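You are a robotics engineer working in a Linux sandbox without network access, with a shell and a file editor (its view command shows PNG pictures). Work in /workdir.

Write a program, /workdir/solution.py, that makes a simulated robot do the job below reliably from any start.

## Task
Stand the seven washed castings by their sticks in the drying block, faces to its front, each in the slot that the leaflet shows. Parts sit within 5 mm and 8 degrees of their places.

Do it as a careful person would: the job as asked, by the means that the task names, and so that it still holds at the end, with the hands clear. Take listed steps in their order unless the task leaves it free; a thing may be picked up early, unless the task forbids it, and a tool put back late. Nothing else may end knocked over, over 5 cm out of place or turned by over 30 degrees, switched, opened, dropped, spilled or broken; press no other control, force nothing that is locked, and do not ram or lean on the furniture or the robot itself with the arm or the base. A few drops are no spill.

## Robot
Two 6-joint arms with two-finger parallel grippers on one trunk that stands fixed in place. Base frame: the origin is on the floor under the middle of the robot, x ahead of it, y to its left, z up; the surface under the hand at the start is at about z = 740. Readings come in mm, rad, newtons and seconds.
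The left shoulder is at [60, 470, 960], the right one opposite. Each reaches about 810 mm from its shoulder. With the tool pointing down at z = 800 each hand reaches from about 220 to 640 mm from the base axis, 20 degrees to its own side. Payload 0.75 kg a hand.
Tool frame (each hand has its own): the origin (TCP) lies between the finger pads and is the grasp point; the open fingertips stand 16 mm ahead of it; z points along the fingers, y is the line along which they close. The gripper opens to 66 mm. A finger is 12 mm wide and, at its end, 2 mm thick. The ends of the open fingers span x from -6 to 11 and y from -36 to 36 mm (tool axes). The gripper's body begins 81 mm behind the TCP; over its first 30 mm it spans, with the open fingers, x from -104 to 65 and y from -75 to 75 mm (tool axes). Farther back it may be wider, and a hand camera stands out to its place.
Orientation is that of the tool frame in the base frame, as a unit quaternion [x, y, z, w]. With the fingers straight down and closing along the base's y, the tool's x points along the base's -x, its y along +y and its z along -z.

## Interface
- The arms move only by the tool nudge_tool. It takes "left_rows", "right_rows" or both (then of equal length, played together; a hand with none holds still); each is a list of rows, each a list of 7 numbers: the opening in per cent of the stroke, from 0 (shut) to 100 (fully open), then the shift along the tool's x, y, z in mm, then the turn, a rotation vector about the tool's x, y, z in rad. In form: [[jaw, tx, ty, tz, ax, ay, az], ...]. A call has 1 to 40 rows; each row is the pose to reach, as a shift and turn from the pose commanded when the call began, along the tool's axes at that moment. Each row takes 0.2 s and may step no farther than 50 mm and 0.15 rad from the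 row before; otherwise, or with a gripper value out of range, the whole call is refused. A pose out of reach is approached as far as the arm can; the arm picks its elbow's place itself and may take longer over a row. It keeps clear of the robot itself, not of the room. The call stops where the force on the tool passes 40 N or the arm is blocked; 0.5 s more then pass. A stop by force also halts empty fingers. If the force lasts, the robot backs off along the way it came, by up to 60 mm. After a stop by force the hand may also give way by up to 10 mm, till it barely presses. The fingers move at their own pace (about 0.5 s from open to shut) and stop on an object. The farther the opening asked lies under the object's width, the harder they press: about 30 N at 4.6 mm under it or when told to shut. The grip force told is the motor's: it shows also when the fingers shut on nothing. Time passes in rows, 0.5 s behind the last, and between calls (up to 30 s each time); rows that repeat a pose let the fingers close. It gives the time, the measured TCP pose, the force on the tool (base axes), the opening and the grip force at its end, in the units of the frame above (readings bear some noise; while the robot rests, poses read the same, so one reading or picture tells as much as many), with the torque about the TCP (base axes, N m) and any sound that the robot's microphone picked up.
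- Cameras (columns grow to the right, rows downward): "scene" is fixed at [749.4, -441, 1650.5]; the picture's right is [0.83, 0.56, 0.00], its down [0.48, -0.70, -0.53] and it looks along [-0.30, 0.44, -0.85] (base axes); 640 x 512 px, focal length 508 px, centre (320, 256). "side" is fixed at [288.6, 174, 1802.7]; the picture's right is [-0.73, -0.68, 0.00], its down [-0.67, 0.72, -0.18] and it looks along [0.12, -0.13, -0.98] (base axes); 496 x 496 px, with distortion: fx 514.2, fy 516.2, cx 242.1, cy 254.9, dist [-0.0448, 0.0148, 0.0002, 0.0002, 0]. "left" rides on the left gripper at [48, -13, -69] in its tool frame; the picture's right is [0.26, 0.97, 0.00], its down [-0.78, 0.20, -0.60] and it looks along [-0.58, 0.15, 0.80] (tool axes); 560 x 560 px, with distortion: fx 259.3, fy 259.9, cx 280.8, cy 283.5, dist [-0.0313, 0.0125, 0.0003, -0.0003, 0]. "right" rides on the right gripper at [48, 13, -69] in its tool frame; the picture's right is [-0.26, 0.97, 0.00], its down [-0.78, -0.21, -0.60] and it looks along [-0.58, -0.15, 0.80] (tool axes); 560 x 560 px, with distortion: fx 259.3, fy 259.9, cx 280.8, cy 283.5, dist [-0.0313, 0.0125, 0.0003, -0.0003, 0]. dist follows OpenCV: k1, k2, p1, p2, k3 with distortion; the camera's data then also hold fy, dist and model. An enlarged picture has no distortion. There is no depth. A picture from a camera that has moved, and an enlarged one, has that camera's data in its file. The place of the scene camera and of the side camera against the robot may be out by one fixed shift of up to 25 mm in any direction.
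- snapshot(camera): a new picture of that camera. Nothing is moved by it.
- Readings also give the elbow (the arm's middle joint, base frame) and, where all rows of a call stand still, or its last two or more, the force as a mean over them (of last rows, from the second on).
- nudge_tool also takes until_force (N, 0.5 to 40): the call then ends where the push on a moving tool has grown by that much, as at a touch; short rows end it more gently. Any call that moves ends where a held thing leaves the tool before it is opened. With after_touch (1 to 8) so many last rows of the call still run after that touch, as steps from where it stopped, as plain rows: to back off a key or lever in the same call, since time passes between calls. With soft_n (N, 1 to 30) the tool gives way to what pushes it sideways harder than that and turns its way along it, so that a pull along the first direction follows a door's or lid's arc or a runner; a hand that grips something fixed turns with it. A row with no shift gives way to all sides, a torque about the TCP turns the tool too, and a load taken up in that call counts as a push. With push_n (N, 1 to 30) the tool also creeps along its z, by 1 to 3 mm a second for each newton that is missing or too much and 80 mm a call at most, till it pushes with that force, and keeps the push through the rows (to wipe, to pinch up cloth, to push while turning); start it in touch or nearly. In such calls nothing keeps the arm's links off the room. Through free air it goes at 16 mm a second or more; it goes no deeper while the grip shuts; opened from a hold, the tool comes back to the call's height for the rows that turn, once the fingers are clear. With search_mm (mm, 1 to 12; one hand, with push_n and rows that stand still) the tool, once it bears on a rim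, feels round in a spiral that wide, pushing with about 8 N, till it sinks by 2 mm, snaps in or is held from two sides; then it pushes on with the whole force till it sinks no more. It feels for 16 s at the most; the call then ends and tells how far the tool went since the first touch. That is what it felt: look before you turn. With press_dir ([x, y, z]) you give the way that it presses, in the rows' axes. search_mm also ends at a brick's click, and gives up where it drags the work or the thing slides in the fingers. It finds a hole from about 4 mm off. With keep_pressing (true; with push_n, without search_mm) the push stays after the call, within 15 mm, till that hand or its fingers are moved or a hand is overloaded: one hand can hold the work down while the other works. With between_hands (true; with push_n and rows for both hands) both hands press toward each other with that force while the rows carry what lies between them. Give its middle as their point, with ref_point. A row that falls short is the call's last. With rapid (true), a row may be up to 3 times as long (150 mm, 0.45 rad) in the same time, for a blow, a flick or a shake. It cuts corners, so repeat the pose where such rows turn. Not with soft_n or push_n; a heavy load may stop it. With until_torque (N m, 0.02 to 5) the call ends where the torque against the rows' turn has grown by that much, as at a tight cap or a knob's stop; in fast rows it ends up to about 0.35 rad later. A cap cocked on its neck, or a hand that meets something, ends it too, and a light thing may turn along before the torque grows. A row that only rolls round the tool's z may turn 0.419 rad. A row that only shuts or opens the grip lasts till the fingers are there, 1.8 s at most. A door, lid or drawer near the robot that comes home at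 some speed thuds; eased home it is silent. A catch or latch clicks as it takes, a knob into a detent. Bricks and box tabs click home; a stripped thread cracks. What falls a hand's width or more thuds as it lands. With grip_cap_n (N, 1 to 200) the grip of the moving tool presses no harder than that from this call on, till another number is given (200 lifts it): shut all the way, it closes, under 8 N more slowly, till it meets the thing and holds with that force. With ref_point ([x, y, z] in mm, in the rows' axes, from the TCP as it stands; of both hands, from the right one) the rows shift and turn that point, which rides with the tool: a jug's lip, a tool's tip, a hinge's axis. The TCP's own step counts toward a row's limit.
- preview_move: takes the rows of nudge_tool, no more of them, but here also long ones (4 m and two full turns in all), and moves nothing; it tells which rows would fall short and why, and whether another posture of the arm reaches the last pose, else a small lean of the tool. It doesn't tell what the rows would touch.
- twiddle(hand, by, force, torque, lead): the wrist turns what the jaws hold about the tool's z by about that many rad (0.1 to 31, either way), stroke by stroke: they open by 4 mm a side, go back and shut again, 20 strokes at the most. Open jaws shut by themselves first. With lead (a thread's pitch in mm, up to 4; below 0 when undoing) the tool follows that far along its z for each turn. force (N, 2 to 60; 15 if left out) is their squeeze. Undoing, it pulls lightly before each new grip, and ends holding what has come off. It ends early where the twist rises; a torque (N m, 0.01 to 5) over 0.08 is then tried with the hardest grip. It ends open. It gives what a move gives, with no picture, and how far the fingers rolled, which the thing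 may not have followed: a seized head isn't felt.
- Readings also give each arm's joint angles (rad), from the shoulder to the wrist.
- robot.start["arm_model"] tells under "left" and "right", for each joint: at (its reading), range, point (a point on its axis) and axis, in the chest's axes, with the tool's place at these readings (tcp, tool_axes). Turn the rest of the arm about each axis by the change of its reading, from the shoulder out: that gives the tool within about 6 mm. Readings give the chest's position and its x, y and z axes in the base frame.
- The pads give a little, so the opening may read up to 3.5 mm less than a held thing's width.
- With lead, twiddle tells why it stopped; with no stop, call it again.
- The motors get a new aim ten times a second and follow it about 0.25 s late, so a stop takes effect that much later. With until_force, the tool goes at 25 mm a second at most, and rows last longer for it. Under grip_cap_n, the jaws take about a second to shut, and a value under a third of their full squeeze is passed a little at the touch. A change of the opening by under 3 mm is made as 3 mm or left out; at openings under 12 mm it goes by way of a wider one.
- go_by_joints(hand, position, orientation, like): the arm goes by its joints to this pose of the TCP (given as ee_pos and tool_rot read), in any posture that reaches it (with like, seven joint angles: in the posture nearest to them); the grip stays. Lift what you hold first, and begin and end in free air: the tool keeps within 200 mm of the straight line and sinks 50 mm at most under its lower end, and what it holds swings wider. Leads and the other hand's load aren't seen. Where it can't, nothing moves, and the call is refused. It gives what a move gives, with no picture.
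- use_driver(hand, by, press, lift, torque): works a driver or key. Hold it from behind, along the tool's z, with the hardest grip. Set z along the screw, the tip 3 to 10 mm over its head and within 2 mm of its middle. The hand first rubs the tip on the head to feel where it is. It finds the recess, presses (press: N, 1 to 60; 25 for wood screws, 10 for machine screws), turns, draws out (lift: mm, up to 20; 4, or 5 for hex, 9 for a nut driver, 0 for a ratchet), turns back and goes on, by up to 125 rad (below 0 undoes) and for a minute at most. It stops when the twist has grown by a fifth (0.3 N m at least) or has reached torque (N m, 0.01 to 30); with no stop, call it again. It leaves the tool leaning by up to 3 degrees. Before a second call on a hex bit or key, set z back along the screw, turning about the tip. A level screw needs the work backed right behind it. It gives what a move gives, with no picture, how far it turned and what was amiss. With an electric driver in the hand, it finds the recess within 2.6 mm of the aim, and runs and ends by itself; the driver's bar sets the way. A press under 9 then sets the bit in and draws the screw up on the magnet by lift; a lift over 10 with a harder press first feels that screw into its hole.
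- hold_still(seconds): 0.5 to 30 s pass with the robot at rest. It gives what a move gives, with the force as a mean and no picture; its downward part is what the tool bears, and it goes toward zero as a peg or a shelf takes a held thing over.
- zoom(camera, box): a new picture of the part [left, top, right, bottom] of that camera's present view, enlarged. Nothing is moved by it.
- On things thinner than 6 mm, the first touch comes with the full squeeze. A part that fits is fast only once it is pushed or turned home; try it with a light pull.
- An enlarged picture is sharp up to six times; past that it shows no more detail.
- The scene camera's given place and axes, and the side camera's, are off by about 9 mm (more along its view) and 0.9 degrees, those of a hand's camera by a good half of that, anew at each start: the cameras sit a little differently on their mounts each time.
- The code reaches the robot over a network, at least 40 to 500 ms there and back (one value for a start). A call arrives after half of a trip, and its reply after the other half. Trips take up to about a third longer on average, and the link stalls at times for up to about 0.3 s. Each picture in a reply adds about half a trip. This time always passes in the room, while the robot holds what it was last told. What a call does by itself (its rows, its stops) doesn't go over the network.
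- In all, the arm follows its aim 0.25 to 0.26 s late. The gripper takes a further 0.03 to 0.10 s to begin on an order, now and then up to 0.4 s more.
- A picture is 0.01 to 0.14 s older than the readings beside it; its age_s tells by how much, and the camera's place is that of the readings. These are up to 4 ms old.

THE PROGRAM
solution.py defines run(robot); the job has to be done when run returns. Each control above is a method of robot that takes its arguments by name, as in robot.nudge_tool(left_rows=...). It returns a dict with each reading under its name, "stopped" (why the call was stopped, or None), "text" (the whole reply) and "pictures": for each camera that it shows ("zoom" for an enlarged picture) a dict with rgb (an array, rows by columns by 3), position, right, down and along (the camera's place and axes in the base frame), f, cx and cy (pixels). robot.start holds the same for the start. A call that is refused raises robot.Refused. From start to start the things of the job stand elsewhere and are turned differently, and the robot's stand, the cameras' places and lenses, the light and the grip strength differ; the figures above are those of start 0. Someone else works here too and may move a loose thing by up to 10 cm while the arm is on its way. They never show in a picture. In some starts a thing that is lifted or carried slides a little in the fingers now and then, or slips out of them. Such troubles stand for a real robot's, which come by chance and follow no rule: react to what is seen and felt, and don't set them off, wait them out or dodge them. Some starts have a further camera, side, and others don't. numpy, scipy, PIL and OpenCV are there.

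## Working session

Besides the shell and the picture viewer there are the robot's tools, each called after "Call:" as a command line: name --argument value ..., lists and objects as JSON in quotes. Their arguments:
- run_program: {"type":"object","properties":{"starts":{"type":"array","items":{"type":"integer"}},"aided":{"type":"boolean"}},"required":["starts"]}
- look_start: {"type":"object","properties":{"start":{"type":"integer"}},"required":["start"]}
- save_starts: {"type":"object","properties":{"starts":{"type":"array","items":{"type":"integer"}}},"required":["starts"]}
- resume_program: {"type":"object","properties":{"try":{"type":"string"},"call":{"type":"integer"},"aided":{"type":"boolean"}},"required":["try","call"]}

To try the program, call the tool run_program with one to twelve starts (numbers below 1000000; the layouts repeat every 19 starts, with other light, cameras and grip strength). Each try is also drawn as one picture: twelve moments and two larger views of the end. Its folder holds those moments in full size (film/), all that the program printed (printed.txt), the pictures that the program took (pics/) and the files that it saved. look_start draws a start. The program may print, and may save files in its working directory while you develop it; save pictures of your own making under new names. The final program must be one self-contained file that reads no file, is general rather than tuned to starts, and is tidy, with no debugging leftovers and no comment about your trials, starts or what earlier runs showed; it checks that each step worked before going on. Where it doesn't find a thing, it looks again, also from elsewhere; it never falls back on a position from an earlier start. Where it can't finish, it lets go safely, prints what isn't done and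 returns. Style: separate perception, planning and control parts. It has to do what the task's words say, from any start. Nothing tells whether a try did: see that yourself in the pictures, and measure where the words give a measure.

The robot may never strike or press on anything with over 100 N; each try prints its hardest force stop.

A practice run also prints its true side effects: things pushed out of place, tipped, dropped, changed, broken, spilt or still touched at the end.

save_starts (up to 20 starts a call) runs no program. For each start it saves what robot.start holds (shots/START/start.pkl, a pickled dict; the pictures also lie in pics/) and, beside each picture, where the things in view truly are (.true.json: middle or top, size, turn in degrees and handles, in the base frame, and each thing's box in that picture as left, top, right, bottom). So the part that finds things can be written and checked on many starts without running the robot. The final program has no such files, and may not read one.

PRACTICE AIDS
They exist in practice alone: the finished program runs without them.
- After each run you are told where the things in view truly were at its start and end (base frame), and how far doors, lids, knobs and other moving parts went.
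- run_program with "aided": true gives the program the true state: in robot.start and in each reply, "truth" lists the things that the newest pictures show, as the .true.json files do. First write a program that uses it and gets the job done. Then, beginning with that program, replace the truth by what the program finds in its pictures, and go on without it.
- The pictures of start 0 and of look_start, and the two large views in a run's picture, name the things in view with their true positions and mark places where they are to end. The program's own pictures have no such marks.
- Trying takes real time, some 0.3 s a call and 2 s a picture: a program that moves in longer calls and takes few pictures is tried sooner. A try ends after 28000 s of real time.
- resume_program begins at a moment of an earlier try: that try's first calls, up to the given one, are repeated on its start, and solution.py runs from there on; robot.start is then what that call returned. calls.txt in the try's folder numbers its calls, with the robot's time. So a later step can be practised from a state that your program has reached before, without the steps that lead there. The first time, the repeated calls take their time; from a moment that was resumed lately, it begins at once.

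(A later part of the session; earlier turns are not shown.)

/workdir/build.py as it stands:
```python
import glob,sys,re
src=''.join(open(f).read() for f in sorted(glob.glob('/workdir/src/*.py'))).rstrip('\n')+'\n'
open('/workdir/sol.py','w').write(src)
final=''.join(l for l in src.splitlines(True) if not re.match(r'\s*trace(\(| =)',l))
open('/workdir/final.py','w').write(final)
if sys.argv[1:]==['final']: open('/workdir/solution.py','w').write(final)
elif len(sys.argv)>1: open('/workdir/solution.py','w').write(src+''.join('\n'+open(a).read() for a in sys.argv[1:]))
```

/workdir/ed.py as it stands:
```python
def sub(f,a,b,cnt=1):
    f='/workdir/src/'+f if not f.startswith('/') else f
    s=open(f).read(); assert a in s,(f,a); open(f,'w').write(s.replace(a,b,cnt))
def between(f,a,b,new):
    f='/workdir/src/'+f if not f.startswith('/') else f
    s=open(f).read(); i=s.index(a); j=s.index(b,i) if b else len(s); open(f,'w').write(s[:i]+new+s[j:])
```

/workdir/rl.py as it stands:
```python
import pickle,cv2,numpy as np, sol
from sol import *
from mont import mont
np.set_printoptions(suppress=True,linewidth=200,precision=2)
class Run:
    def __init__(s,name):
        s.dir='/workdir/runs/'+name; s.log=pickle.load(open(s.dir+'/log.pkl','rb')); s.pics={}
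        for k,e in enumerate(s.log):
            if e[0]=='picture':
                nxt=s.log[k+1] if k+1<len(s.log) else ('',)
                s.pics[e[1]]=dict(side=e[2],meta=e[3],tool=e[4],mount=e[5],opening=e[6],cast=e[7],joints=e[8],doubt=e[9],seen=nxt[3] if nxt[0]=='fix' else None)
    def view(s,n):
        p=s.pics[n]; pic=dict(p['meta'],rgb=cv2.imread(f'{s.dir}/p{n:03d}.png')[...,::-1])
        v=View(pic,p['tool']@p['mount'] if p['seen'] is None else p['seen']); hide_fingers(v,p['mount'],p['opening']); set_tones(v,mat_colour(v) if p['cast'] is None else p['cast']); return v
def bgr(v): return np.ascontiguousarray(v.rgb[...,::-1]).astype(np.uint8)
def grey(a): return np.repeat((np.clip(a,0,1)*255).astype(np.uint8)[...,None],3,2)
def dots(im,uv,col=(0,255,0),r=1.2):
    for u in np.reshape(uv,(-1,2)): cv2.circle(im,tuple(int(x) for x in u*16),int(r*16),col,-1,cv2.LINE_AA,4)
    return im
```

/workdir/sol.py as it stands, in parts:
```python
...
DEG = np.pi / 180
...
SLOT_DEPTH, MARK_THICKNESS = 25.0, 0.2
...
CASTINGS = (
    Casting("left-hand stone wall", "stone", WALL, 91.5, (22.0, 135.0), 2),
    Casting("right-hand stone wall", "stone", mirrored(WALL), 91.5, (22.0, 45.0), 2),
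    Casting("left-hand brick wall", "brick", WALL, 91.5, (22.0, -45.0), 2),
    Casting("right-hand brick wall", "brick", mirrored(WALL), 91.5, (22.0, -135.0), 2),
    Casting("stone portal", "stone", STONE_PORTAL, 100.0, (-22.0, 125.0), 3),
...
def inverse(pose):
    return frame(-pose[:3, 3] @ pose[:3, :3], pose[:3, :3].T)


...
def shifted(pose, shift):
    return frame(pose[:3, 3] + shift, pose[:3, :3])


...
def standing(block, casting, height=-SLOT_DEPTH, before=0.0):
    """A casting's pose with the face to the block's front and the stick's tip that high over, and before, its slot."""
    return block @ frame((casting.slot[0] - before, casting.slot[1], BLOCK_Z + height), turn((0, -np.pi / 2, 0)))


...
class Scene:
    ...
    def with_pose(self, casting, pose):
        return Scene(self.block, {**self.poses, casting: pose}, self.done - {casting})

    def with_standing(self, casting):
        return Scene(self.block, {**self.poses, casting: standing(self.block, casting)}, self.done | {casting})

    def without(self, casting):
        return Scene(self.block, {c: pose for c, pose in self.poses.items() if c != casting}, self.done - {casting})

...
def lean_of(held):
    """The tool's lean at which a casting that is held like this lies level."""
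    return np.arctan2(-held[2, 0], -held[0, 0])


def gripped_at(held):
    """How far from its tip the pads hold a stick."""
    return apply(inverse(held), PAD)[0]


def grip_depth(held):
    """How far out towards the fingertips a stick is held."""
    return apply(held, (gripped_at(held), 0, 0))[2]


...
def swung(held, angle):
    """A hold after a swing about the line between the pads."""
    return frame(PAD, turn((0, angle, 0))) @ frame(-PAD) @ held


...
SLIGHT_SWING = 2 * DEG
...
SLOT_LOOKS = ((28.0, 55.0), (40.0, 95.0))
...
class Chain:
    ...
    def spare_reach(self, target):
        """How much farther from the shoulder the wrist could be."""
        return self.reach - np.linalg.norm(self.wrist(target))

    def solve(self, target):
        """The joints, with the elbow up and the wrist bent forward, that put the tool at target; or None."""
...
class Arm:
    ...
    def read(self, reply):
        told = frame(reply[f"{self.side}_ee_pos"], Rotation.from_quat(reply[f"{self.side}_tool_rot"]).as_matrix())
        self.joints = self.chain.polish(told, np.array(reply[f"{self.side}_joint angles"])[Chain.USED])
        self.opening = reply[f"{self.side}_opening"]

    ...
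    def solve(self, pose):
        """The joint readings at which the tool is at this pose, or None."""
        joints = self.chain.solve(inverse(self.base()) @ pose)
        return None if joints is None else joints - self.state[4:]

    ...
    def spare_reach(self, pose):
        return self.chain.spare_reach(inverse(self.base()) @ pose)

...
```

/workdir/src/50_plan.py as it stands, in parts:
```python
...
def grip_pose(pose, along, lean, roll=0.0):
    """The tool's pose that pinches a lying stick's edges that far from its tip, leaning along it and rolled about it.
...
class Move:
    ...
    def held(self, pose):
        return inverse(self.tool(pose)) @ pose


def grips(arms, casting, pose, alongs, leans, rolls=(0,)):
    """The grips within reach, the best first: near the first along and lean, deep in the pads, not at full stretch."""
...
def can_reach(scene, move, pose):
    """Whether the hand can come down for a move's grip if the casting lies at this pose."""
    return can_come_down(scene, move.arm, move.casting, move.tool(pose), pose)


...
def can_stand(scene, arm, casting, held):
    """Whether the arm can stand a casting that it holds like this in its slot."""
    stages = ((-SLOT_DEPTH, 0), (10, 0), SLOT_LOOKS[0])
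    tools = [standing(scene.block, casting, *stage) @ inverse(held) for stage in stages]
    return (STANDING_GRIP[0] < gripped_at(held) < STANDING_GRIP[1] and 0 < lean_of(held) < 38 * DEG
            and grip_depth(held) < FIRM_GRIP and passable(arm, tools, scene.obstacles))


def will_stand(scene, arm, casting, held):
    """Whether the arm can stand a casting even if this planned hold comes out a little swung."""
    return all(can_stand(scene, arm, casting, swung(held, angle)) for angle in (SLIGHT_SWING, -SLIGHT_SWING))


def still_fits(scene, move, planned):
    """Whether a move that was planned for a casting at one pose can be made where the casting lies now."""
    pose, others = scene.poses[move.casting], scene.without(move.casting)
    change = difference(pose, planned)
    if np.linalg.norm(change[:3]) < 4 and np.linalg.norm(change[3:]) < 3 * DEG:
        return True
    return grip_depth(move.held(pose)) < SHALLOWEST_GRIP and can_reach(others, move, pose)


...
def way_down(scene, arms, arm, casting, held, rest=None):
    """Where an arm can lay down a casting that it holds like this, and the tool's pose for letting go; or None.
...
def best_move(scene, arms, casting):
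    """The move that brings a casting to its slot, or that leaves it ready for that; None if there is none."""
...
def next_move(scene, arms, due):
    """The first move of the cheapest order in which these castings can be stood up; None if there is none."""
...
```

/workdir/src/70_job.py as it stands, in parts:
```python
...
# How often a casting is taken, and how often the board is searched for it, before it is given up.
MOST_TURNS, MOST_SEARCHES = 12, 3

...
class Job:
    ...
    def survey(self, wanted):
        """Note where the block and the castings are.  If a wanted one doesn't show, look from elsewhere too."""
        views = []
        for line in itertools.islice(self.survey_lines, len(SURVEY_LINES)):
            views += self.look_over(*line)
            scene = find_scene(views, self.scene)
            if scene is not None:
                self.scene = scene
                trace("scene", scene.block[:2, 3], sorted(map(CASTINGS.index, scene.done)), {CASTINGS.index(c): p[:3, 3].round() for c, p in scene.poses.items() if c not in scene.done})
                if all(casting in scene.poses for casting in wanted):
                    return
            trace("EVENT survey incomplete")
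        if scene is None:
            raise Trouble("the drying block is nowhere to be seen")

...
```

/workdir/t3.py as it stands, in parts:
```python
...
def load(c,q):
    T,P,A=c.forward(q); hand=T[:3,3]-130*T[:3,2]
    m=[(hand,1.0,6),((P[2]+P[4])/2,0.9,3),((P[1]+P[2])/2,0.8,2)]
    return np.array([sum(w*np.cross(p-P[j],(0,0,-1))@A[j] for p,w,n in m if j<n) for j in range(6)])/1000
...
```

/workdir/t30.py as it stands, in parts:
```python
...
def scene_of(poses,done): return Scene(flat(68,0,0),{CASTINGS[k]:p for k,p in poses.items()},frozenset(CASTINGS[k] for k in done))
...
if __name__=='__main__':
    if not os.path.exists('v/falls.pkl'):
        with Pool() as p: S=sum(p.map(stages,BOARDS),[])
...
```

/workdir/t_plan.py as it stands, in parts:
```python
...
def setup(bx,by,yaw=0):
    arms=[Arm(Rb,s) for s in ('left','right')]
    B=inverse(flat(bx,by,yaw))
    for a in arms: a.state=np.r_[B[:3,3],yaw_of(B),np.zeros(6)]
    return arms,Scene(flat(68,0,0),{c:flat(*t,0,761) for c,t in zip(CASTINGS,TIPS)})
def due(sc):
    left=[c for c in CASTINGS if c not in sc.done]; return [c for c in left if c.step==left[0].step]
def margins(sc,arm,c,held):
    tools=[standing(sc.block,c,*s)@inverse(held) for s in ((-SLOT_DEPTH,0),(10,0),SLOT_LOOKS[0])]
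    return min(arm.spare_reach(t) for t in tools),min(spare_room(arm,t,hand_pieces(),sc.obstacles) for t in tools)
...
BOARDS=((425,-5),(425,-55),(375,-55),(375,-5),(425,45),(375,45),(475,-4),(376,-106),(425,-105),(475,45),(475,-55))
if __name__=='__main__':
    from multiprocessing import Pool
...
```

```bash
cd /workdir && cat > /tmp/a.py <<'E'
from t30 import *
arms,sc=setup(425,-5); c=CASTINGS[2]; p=sc.poses[c]; o=sc.without(c)
for along in (53,55,57,60):
    print(along,[np.round(margins(o,arms[0],c,swung(inverse(grip_pose(p,along,29*DEG))@p,a*DEG)),1).tolist() for a in (-2,0,2)])
F=pickle.load(open('v/falls.pkl','rb'))
for i in (70,98):
    b,poses,done,k=F[i]; arms,_=setup(*b); sc=scene_of(poses,done); c=CASTINGS[k]; pose=poses[k]; o=sc.without(c)
    ms=[m for m in grips(arms,c,pose,(34,26,42,50,58,20),(10,25,0,-10,-20,-30),(0,8,-8)) if can_reach(o,m,pose)]
    print(i,[(m.arm.side[0],m.along,round(m.lean/DEG),round(m.roll/DEG)) for m in ms])
    for m in ms[:3]:
        t=time.time(); f=way_down(o,arms,m.arm,c,m.held(pose)); print(f and f[0][:3,3],time.time()-t)
    print(best_move(sc,arms,c),[ (CASTINGS.index(x),best_move(sc,arms,x) is not None) for x in due(sc)])
    g=next_move(sc,arms,due(sc)); print(g and (CASTINGS.index(g.casting),g.arm.side,g.along,g.rest is not None and g.rest[:2,3]))
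E
PYTHONPATH=.:$PYTHONPATH python /tmp/a.py
```

```text
53 [[16.2, 17.1], [17.6, 15.5], [18.7, 12.7]]
55 [[16.3, 18.8], [17.7, 16.6], [18.9, 14.4]]
57 [[16.4, 20.5], [17.8, 17.7], [19.0, 16.2]]
60 [[16.6, 22.2], [18.0, 20.3], [19.2, 18.3]]
70 [('r', 26, 10, 0), ('r', 26, 0, 0), ('r', 26, -10, 0), ('r', 26, -20, 0), ('r', 20, 10, 0), ('r', 20, 0, 0), ('l', 26, -20, 0), ('r', 20, -10, 0), ('r', 34, 10, 8), ('r', 34, 0, 8), ('l', 26, -30, 0), ('r', 26, -30, 0), ('r', 26, 10, -8), ('r', 26, 10, 8), ('r', 20, -20, 0), ('r', 26, 0, -8), ('r', 26, 0, 8), ('l', 20, -20, 0), ('r', 26, -10, -8), ('r', 26, -10, 8), ('l', 26, -10, -8), ('l', 20, -30, 0), ('r', 20, -30, 0), ('r', 26, -20, 8), ('l', 26, -20, -8), ('r', 26, -20, -8), ('r', 20, 10, 8), ('r', 20, 10, -8), ('r', 20, 0, -8), ('r', 20, 0, 8), ('r', 20, 25, 8), ('r', 20, -10, -8), ('r', 20, -10, 8), ('l', 20, -10, -8), ('r', 26, -30, 8), ('l', 26, -30, -8), ('r', 26, -30, -8), ('r', 20, -20, 8), ('l', 20, -20, -8), ('r', 20, -20, -8), ('l', 26, -30, 8), ('r', 20, -30, 8), ('l', 20, -30, -8), ('r', 20, -30, -8), ('l', 20, -30, 8)]
[-117.  -70.  761.] 0.0330502986907959
[-117.  -70.  761.] 0.03333091735839844
[-117.  -70.  761.] 0.03412294387817383
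None [(0, False), (1, False), (2, False), (3, False)]
(3, 'left', 42, array([-117.,  -10.]))
98 [('r', 26, 10, 0), ('r', 26, 0, 0), ('r', 26, 25, 0), ('r', 26, -10, 0), ('r', 26, -20, 0), ('r', 20, 10, 0), ('r', 20, 0, 0), ('r', 20, 25, 0), ('r', 20, -10, 0), ('r', 26, -30, 0), ('r', 26, 10, -8), ('r', 26, 10, 8), ('r', 20, -20, 0), ('r', 26, 0, 8), ('r', 26, 0, -8), ('r', 26, 25, 8), ('r', 26, 25, -8), ('r', 26, -10, 8), ('r', 26, -10, -8), ('r', 20, -30, 0), ('r', 26, -20, 8), ('r', 26, -20, -8), ('r', 20, 10, -8), ('r', 20, 10, 8), ('r', 20, 0, 8), ('r', 20, 0, -8), ('r', 20, 25, 8), ('r', 20, 25, -8), ('r', 20, -10, -8), ('r', 20, -10, 8), ('r', 26, -30, 8), ('r', 20, -20, -8), ('r', 20, -20, 8), ('r', 20, -30, 8), ('r', 58, 25, 8)]
[ -52. -390.  761.] 0.10332226753234863
[ -52. -390.  761.] 0.09593558311462402
[ -52. -390.  761.] 0.1013329029083252
None [(0, False), (1, False), (2, False), (3, True)]
(3, 'right', 50, array([-117.,  -10.]))
```

```bash
cd /workdir && cat > /tmp/a.py <<'E'
from t30 import *
arms,sc=setup(425,-5); c=CASTINGS[2]; p=sc.poses[c]; o=sc.without(c); arm=arms[0]
print(arm.chain.limits.T)
R=Run('027_start133')
H=[e[2] for e in R.log if e[0]=='keep']
for held in H[1:11]:
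    tools=[standing(sc.block,c,*s)@inverse(held) for s in ((-SLOT_DEPTH,0),(10,0),SLOT_LOOKS[0])]
    print(round(gripped_at(held),1),round(lean_of(held)/DEG,1),round(grip_depth(held),1),np.round(margins(o,arm,c,held),1),can_stand(o,arm,c,held),[None if arm.solve(t) is None else arm.solve(t)[3:].round(2).tolist() for t in tools])
for lean in (21,25,27,29,31):
    held=inverse(grip_pose(p,55,lean*DEG))@p
    tools=[standing(sc.block,c,*s)@inverse(held) for s in ((-SLOT_DEPTH,0),(10,0),SLOT_LOOKS[0])]
    print(lean,np.round(margins(o,arm,c,held),1),[round(arm.spare_reach(t)) for t in tools],can_stand(o,arm,c,held),[None if arm.solve(t) is None else arm.solve(t)[3:].round(2).tolist() for t in tools])
E
PYTHONPATH=.:$PYTHONPATH python /tmp/a.py
```

```text
[[-3.05 -1.82  0.03 -3.05 -1.83 -3.05]
 [ 3.05  1.22  3.11  3.05  2.2   3.05]]
56.1 28.8 10.2 [17.8 16.6] False [None, [-1.13, 1.03, 1.57], [-1.17, 1.07, 1.71]]
54.9 29.3 7.8 [16.1 16.8] False [None, [-1.11, 1.03, 1.55], [-1.16, 1.07, 1.7]]
56.6 29.0 10.5 [17.6 17.5] False [None, [-1.12, 1.04, 1.57], [-1.17, 1.07, 1.7]]
55.4 29.2 8.4 [15.3 16.1] False [None, [-1.11, 1.04, 1.54], [-1.16, 1.08, 1.68]]
55.6 28.8 8.4 [15.5 16. ] False [None, [-1.12, 1.04, 1.54], [-1.17, 1.08, 1.69]]
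54.8 29.2 9.8 [16.  15.9] False [None, [-1.12, 1.04, 1.55], [-1.16, 1.08, 1.69]]
55.1 28.8 9.9 [17.  15.8] False [None, [-1.13, 1.04, 1.56], [-1.17, 1.07, 1.7]]
55.6 29.0 9.2 [15.8 15.8] False [None, [-1.12, 1.04, 1.54], [-1.16, 1.08, 1.69]]
53.7 29.5 9.9 [15.  15.2] False [None, [-1.11, 1.05, 1.53], [-1.15, 1.08, 1.67]]
55.2 29.4 10.2 [15.9 16.4] False [None, [-1.11, 1.05, 1.54], [-1.16, 1.08, 1.68]]
21 [21.1  9.9] [21, 24, 47] False [None, [-1.33, 1.03, 1.75], [-1.35, 1.1, 1.86]]
25 [19.8 12.6] [20, 22, 45] False [None, [-1.23, 1.03, 1.66], [-1.26, 1.08, 1.79]]
27 [18.9 14.3] [19, 20, 43] False [None, [-1.18, 1.03, 1.62], [-1.22, 1.07, 1.75]]
29 [17.7 16.6] [18, 19, 42] False [None, [-1.13, 1.03, 1.57], [-1.17, 1.07, 1.71]]
31 [16.3 18.8] [16, 17, 40] False [None, [-1.07, 1.04, 1.52], [-1.12, 1.07, 1.67]]
```

```bash
cd /workdir && cat > /tmp/e.py <<'E'
from ed import *
f='50_plan.py'
between(f,'def will_stand(','def still_fits(','''def will_stand(scene, arm, casting, held):
    """Whether the arm can stand a casting even if the slot is a little farther, or the hold swung, than planned."""
    farther = shifted(standing(scene.block, casting) @ inverse(held), (12, 0, -6))
    return (all(can_stand(scene, arm, casting, swung(held, angle)) for angle in (SLIGHT_SWING, -SLIGHT_SWING))
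            and arm.solve(farther) is not None)


''')
sub('/workdir/t30.py','n<6','n<14')
E
PYTHONPATH=.:$PYTHONPATH python /tmp/e.py && python build.py dev.py && python t_plan.py && time python t30.py v/bad1.pkl v/bad2.pkl
```

```text
425 -5 9.6s 1r29/55(27,16.3) 3r0/50>-390@0 3r25/50(179,8.2) 0r0/42>31@22 0l25/50(171,8.2) 2l-10/50>-50@0 2r25/50(106,15.5) 4l25/50(188,15.6) 5l25/50(90,15.6) 6r25/50(191,15.6)
425 -55 4.6s 3r25/50(216,8.2) 1r25/50(72,15.5) 2r-10/34>-400@0 2r25/50(147,9.2) 0r-10/50>120@0 0l25/50(131,15.5) 4l25/50(145,15.6) 5l25/50(44,15.6) 6r25/50(232,15.6)
375 -55 4.7s 3r25/50(249,8.2) 1r25/50(95,15.5) 2r-10/50>-400@0 2r25/50(174,9.2) 0r0/50>120@0 0l25/50(157,15.5) 4l25/50(167,15.6) 5l25/50(62,15.6) 6r25/50(259,15.6)
375 -5 3.8s 2l25/50(40,9.2) 3r21/50(209,4.2) 0r10/50>20@0 0l25/50(200,15.5) 1r25/50(50,15.5) 4l25/50(212,15.6) 5l25/50(109,15.6) 6r25/50(215,15.6)
425 45 6.0s 2l25/50(63,9.2) 0l0/42>120@0 0l25/50(209,15.5) 3l-10/50>-110@0 3r25/50(139,15.5) 1r-10/50>20@0 1l25/50(139,15.5) 4l25/50(229,15.6) 5l25/50(134,15.6) 6r25/50(148,15.6)
375 45 8.0s 2l25/50(86,9.2) 0l0/50>120@0 0l25/50(240,15.5) 3l0/50>-110@0 3r25/50(166,15.5) 1r0/50>20@0 1l25/50(166,15.5) 4l25/50(256,15.6) 5l25/50(155,15.6) 6r25/50(170,15.6)
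475 -4 14.7s 2l10/50>140@0 0r-10/34>41@22 0l25/50(140,8.6) 3r-10/50>-90@0 3r25/50(145,15.5) 1r-10/50>21@22 1l25/50(70,15.5) 2l-30/34>-70@0 2r21/50(79,12.0) 4l25/50(160,15.6) 5l25/50(67,15.6) 6r25/50(161,15.6)
376 -106 9.7s 0r25/50(59,8.2) 3r25/50(286,15.5) 1r25/50(140,15.5) 2r10/50>-400@0 2r25/50(217,15.5) 5l10/50>31@22 6r25/50(301,15.6) 5r25/45(188,10.7) 4l25/50(120,15.6)
425 -105 8.5s 0r25/50(37,8.2) 3r25/50(251,15.5) 1r25/50(115,15.5) 2r0/50>-400@0 2r25/50(187,15.5) 4l25/50(101,15.6) 5l-10/50>62@-12 6r25/50(270,15.6) 5r17/45(165,11.4)
475 45 6.2s 2l25/50(37,9.2) 0l-10/42>120@0 0l25/50(174,15.5) 3l-30/50>-110@0 3r21/50(111,12.0) 1r-30/50>28@12 1l25/50(109,15.5) 4l25/50(198,15.6) 5l25/50(109,15.6) 6r25/50(122,15.6)
475 -55 11.6s 1r25/50(46,8.2) 3r0/50>-390@0 3r25/50(181,8.2) 2r-30/42>-378@-12 2r25/50(117,9.2) 0r-30/34>130@0 0l21/50(103,12.0) 4l25/50(119,15.6) 5l-30/50>-18@-12 5r17/45(98,11.4) 6r25/50(200,15.6)
Counter({'room': 2}) slowest 22
real	0m22.368s
user	0m43.285s
sys	0m0.107s
```

```bash
cd /workdir && cat > t32.py <<'E'
# plans on the real layouts with perturbed arm estimates
from t_plan import *
import glob
from multiprocessing import Pool
def layout(i):
    for f in glob.glob(f'/workdir/shots/{i}/**/*.true.json',recursive=True):
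        d=json.load(open(f)); d=d if isinstance(d,list) else next(v for v in d.values() if isinstance(v,list))
        for t in d:
            if t.get('name')=='drying block':
                m=next(v for k,v in t.items() if k.startswith('middle')); y=(next(v for k,v in t.items() if k.startswith('turn'))+90)*DEG
                return m[0]-68*np.cos(y),m[1]-68*np.sin(y),y
def go(a):
    i,seed=a; rng=np.random.default_rng(seed*100+i); b=layout(i); arms,sc=setup(*b)
    for a in arms: a.state=a.state+np.r_[rng.normal(0,(4,4,2,0.7*DEG)),np.zeros(6)]
    out=[]
    while len(sc.done)<7 and len(out)<18:
        g=next_move(sc,arms,due(sc))
        if g is None: out.append('STUCK'); break
        out.append(f'{CASTINGS.index(g.casting)}{g.arm.side[0]}{g.lean/DEG:.0f}'+('>' if g.rest is not None else ''))
        sc=sc.with_pose(g.casting,g.rest) if g.rest is not None else sc.with_standing(g.casting)
    return i,np.round([b[0],b[1],b[2]/DEG]).astype(int).tolist(),len(out),len(sc.done),' '.join(out)
if __name__=='__main__':
    with Pool() as p: R=p.map(go,[(i,s) for i in range(19) for s in range(int(sys.argv[1]))],1)
    for i in range(19):
        r=[x for x in R if x[0]==i]; print(i,r[0][1],[x[2] for x in r],[x[4] for x in r if x[3]<7 or x[2]>13])
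E
time python t32.py 5
```

```text
Traceback (most recent call last):
  File "/workdir/t32.py", line 25, in <module>
    r=[x for x in R if x[0]==i]; print(i,r[0][1],[x[2] for x in r],[x[4] for x in r if x[3]<7 or x[2]>13])
                       ~^^^
TypeError: 'NoneType' object is not subscriptable

real	0m0.436s
user	0m0.556s
sys	0m0.083s
```

```bash
cd /workdir && ls shots/3 shots/3/pics 2>/dev/null; f=$(ls shots/3/pics/*scene*.true.json shots/3/*scene*.true.json 2>/dev/null | head -1); head -c 500 $f
```

```text
shots/3:
pics
start.pkl

shots/3/pics:
000_left.json
000_left.png
000_left.true.json
000_right.json
000_right.png
000_right.true.json
000_scene.json
000_scene.png
000_scene.true.json
000_side.json
000_side.png
000_side.true.json
{"time_s": 0.0, "things": [{"name": "drying block", "centre": [445.0, -3.0, 771.0], "size": [360.0, 80.0, 40.0], "yaw": -91.0, "tilt": 0, "foot_top_z": [751.0, 791.0], "box": [276, 188, 432, 302]}, {"name": "washed stone portal", "centre": [385.0, 393.0, 764.0], "size": [93.0, 121.0, 9.0], "yaw": -91.0, "tilt": 0, "foot_top_z": [760.0, 769.0], "box": [183, 142, 238, 181]}, {"name": "washed brick portal", "centre": [381.0, 263.0, 764.0], "size": [103.0, 115.0, 8.0], "yaw": -91.0, "tilt": 0, "foot
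```

```bash
cd /workdir && python - <<'E'
s=open('t32.py').read()
a=s.index("        d=json.load"); b=s.index("def go(")
s=s[:a]+"""        for t in json.load(open(f))['things']:
            if t['name']=='drying block':
                m=t['centre']; y=(t['yaw']+90)*DEG
                return m[0]-68*np.cos(y),m[1]-68*np.sin(y),y
"""+s[b:]
open('t32.py','w').write(s)
E
time python t32.py 5
```

```text
0 [425, -5, 0] [10, 10, 10, 11, 11] []
1 [425, -55, 0] [9, 9, 9, 9, 9] []
2 [375, -55, 0] [9, 9, 9, 9, 9] []
3 [377, -2, -1] [8, 8, 8, 8, 8] []
4 [375, -5, 0] [8, 8, 8, 8, 8] []
5 [424, -57, 1] [9, 9, 9, 9, 9] []
6 [425, 45, 0] [10, 10, 10, 10, 10] []
7 [425, 45, 0] [10, 10, 10, 10, 10] []
8 [375, -5, 0] [8, 8, 8, 8, 8] []
9 [373, -6, 4] [8, 8, 8, 8, 8] []
10 [375, 45, 0] [10, 10, 10, 10, 10] []
11 [375, -5, 0] [8, 8, 8, 8, 8] []
12 [425, -5, 0] [11, 10, 10, 10, 11] []
13 [372, -53, 1] [9, 9, 9, 9, 9] []
14 [375, 45, 0] [10, 10, 10, 10, 10] []
15 [475, -3, 1] [12, 12, 12, 12, 12] []
16 [375, -5, 0] [8, 8, 8, 8, 8] []
17 [375, -5, 0] [8, 8, 8, 8, 8] []
18 [376, -106, 1] [9, 9, 9, 10, 10] []
real	5m14.488s
user	10m16.760s
sys	0m0.469s
```

```bash
cd /workdir && sed -i 's/^MOST_TURNS, MOST_SEARCHES = 12, 3/MOST_TURNS, MOST_SEARCHES = 16, 3/' src/70_job.py && python build.py dev.py && python lint.py final.py && awk 'length>120' final.py | head
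```

```text
unused: []
```

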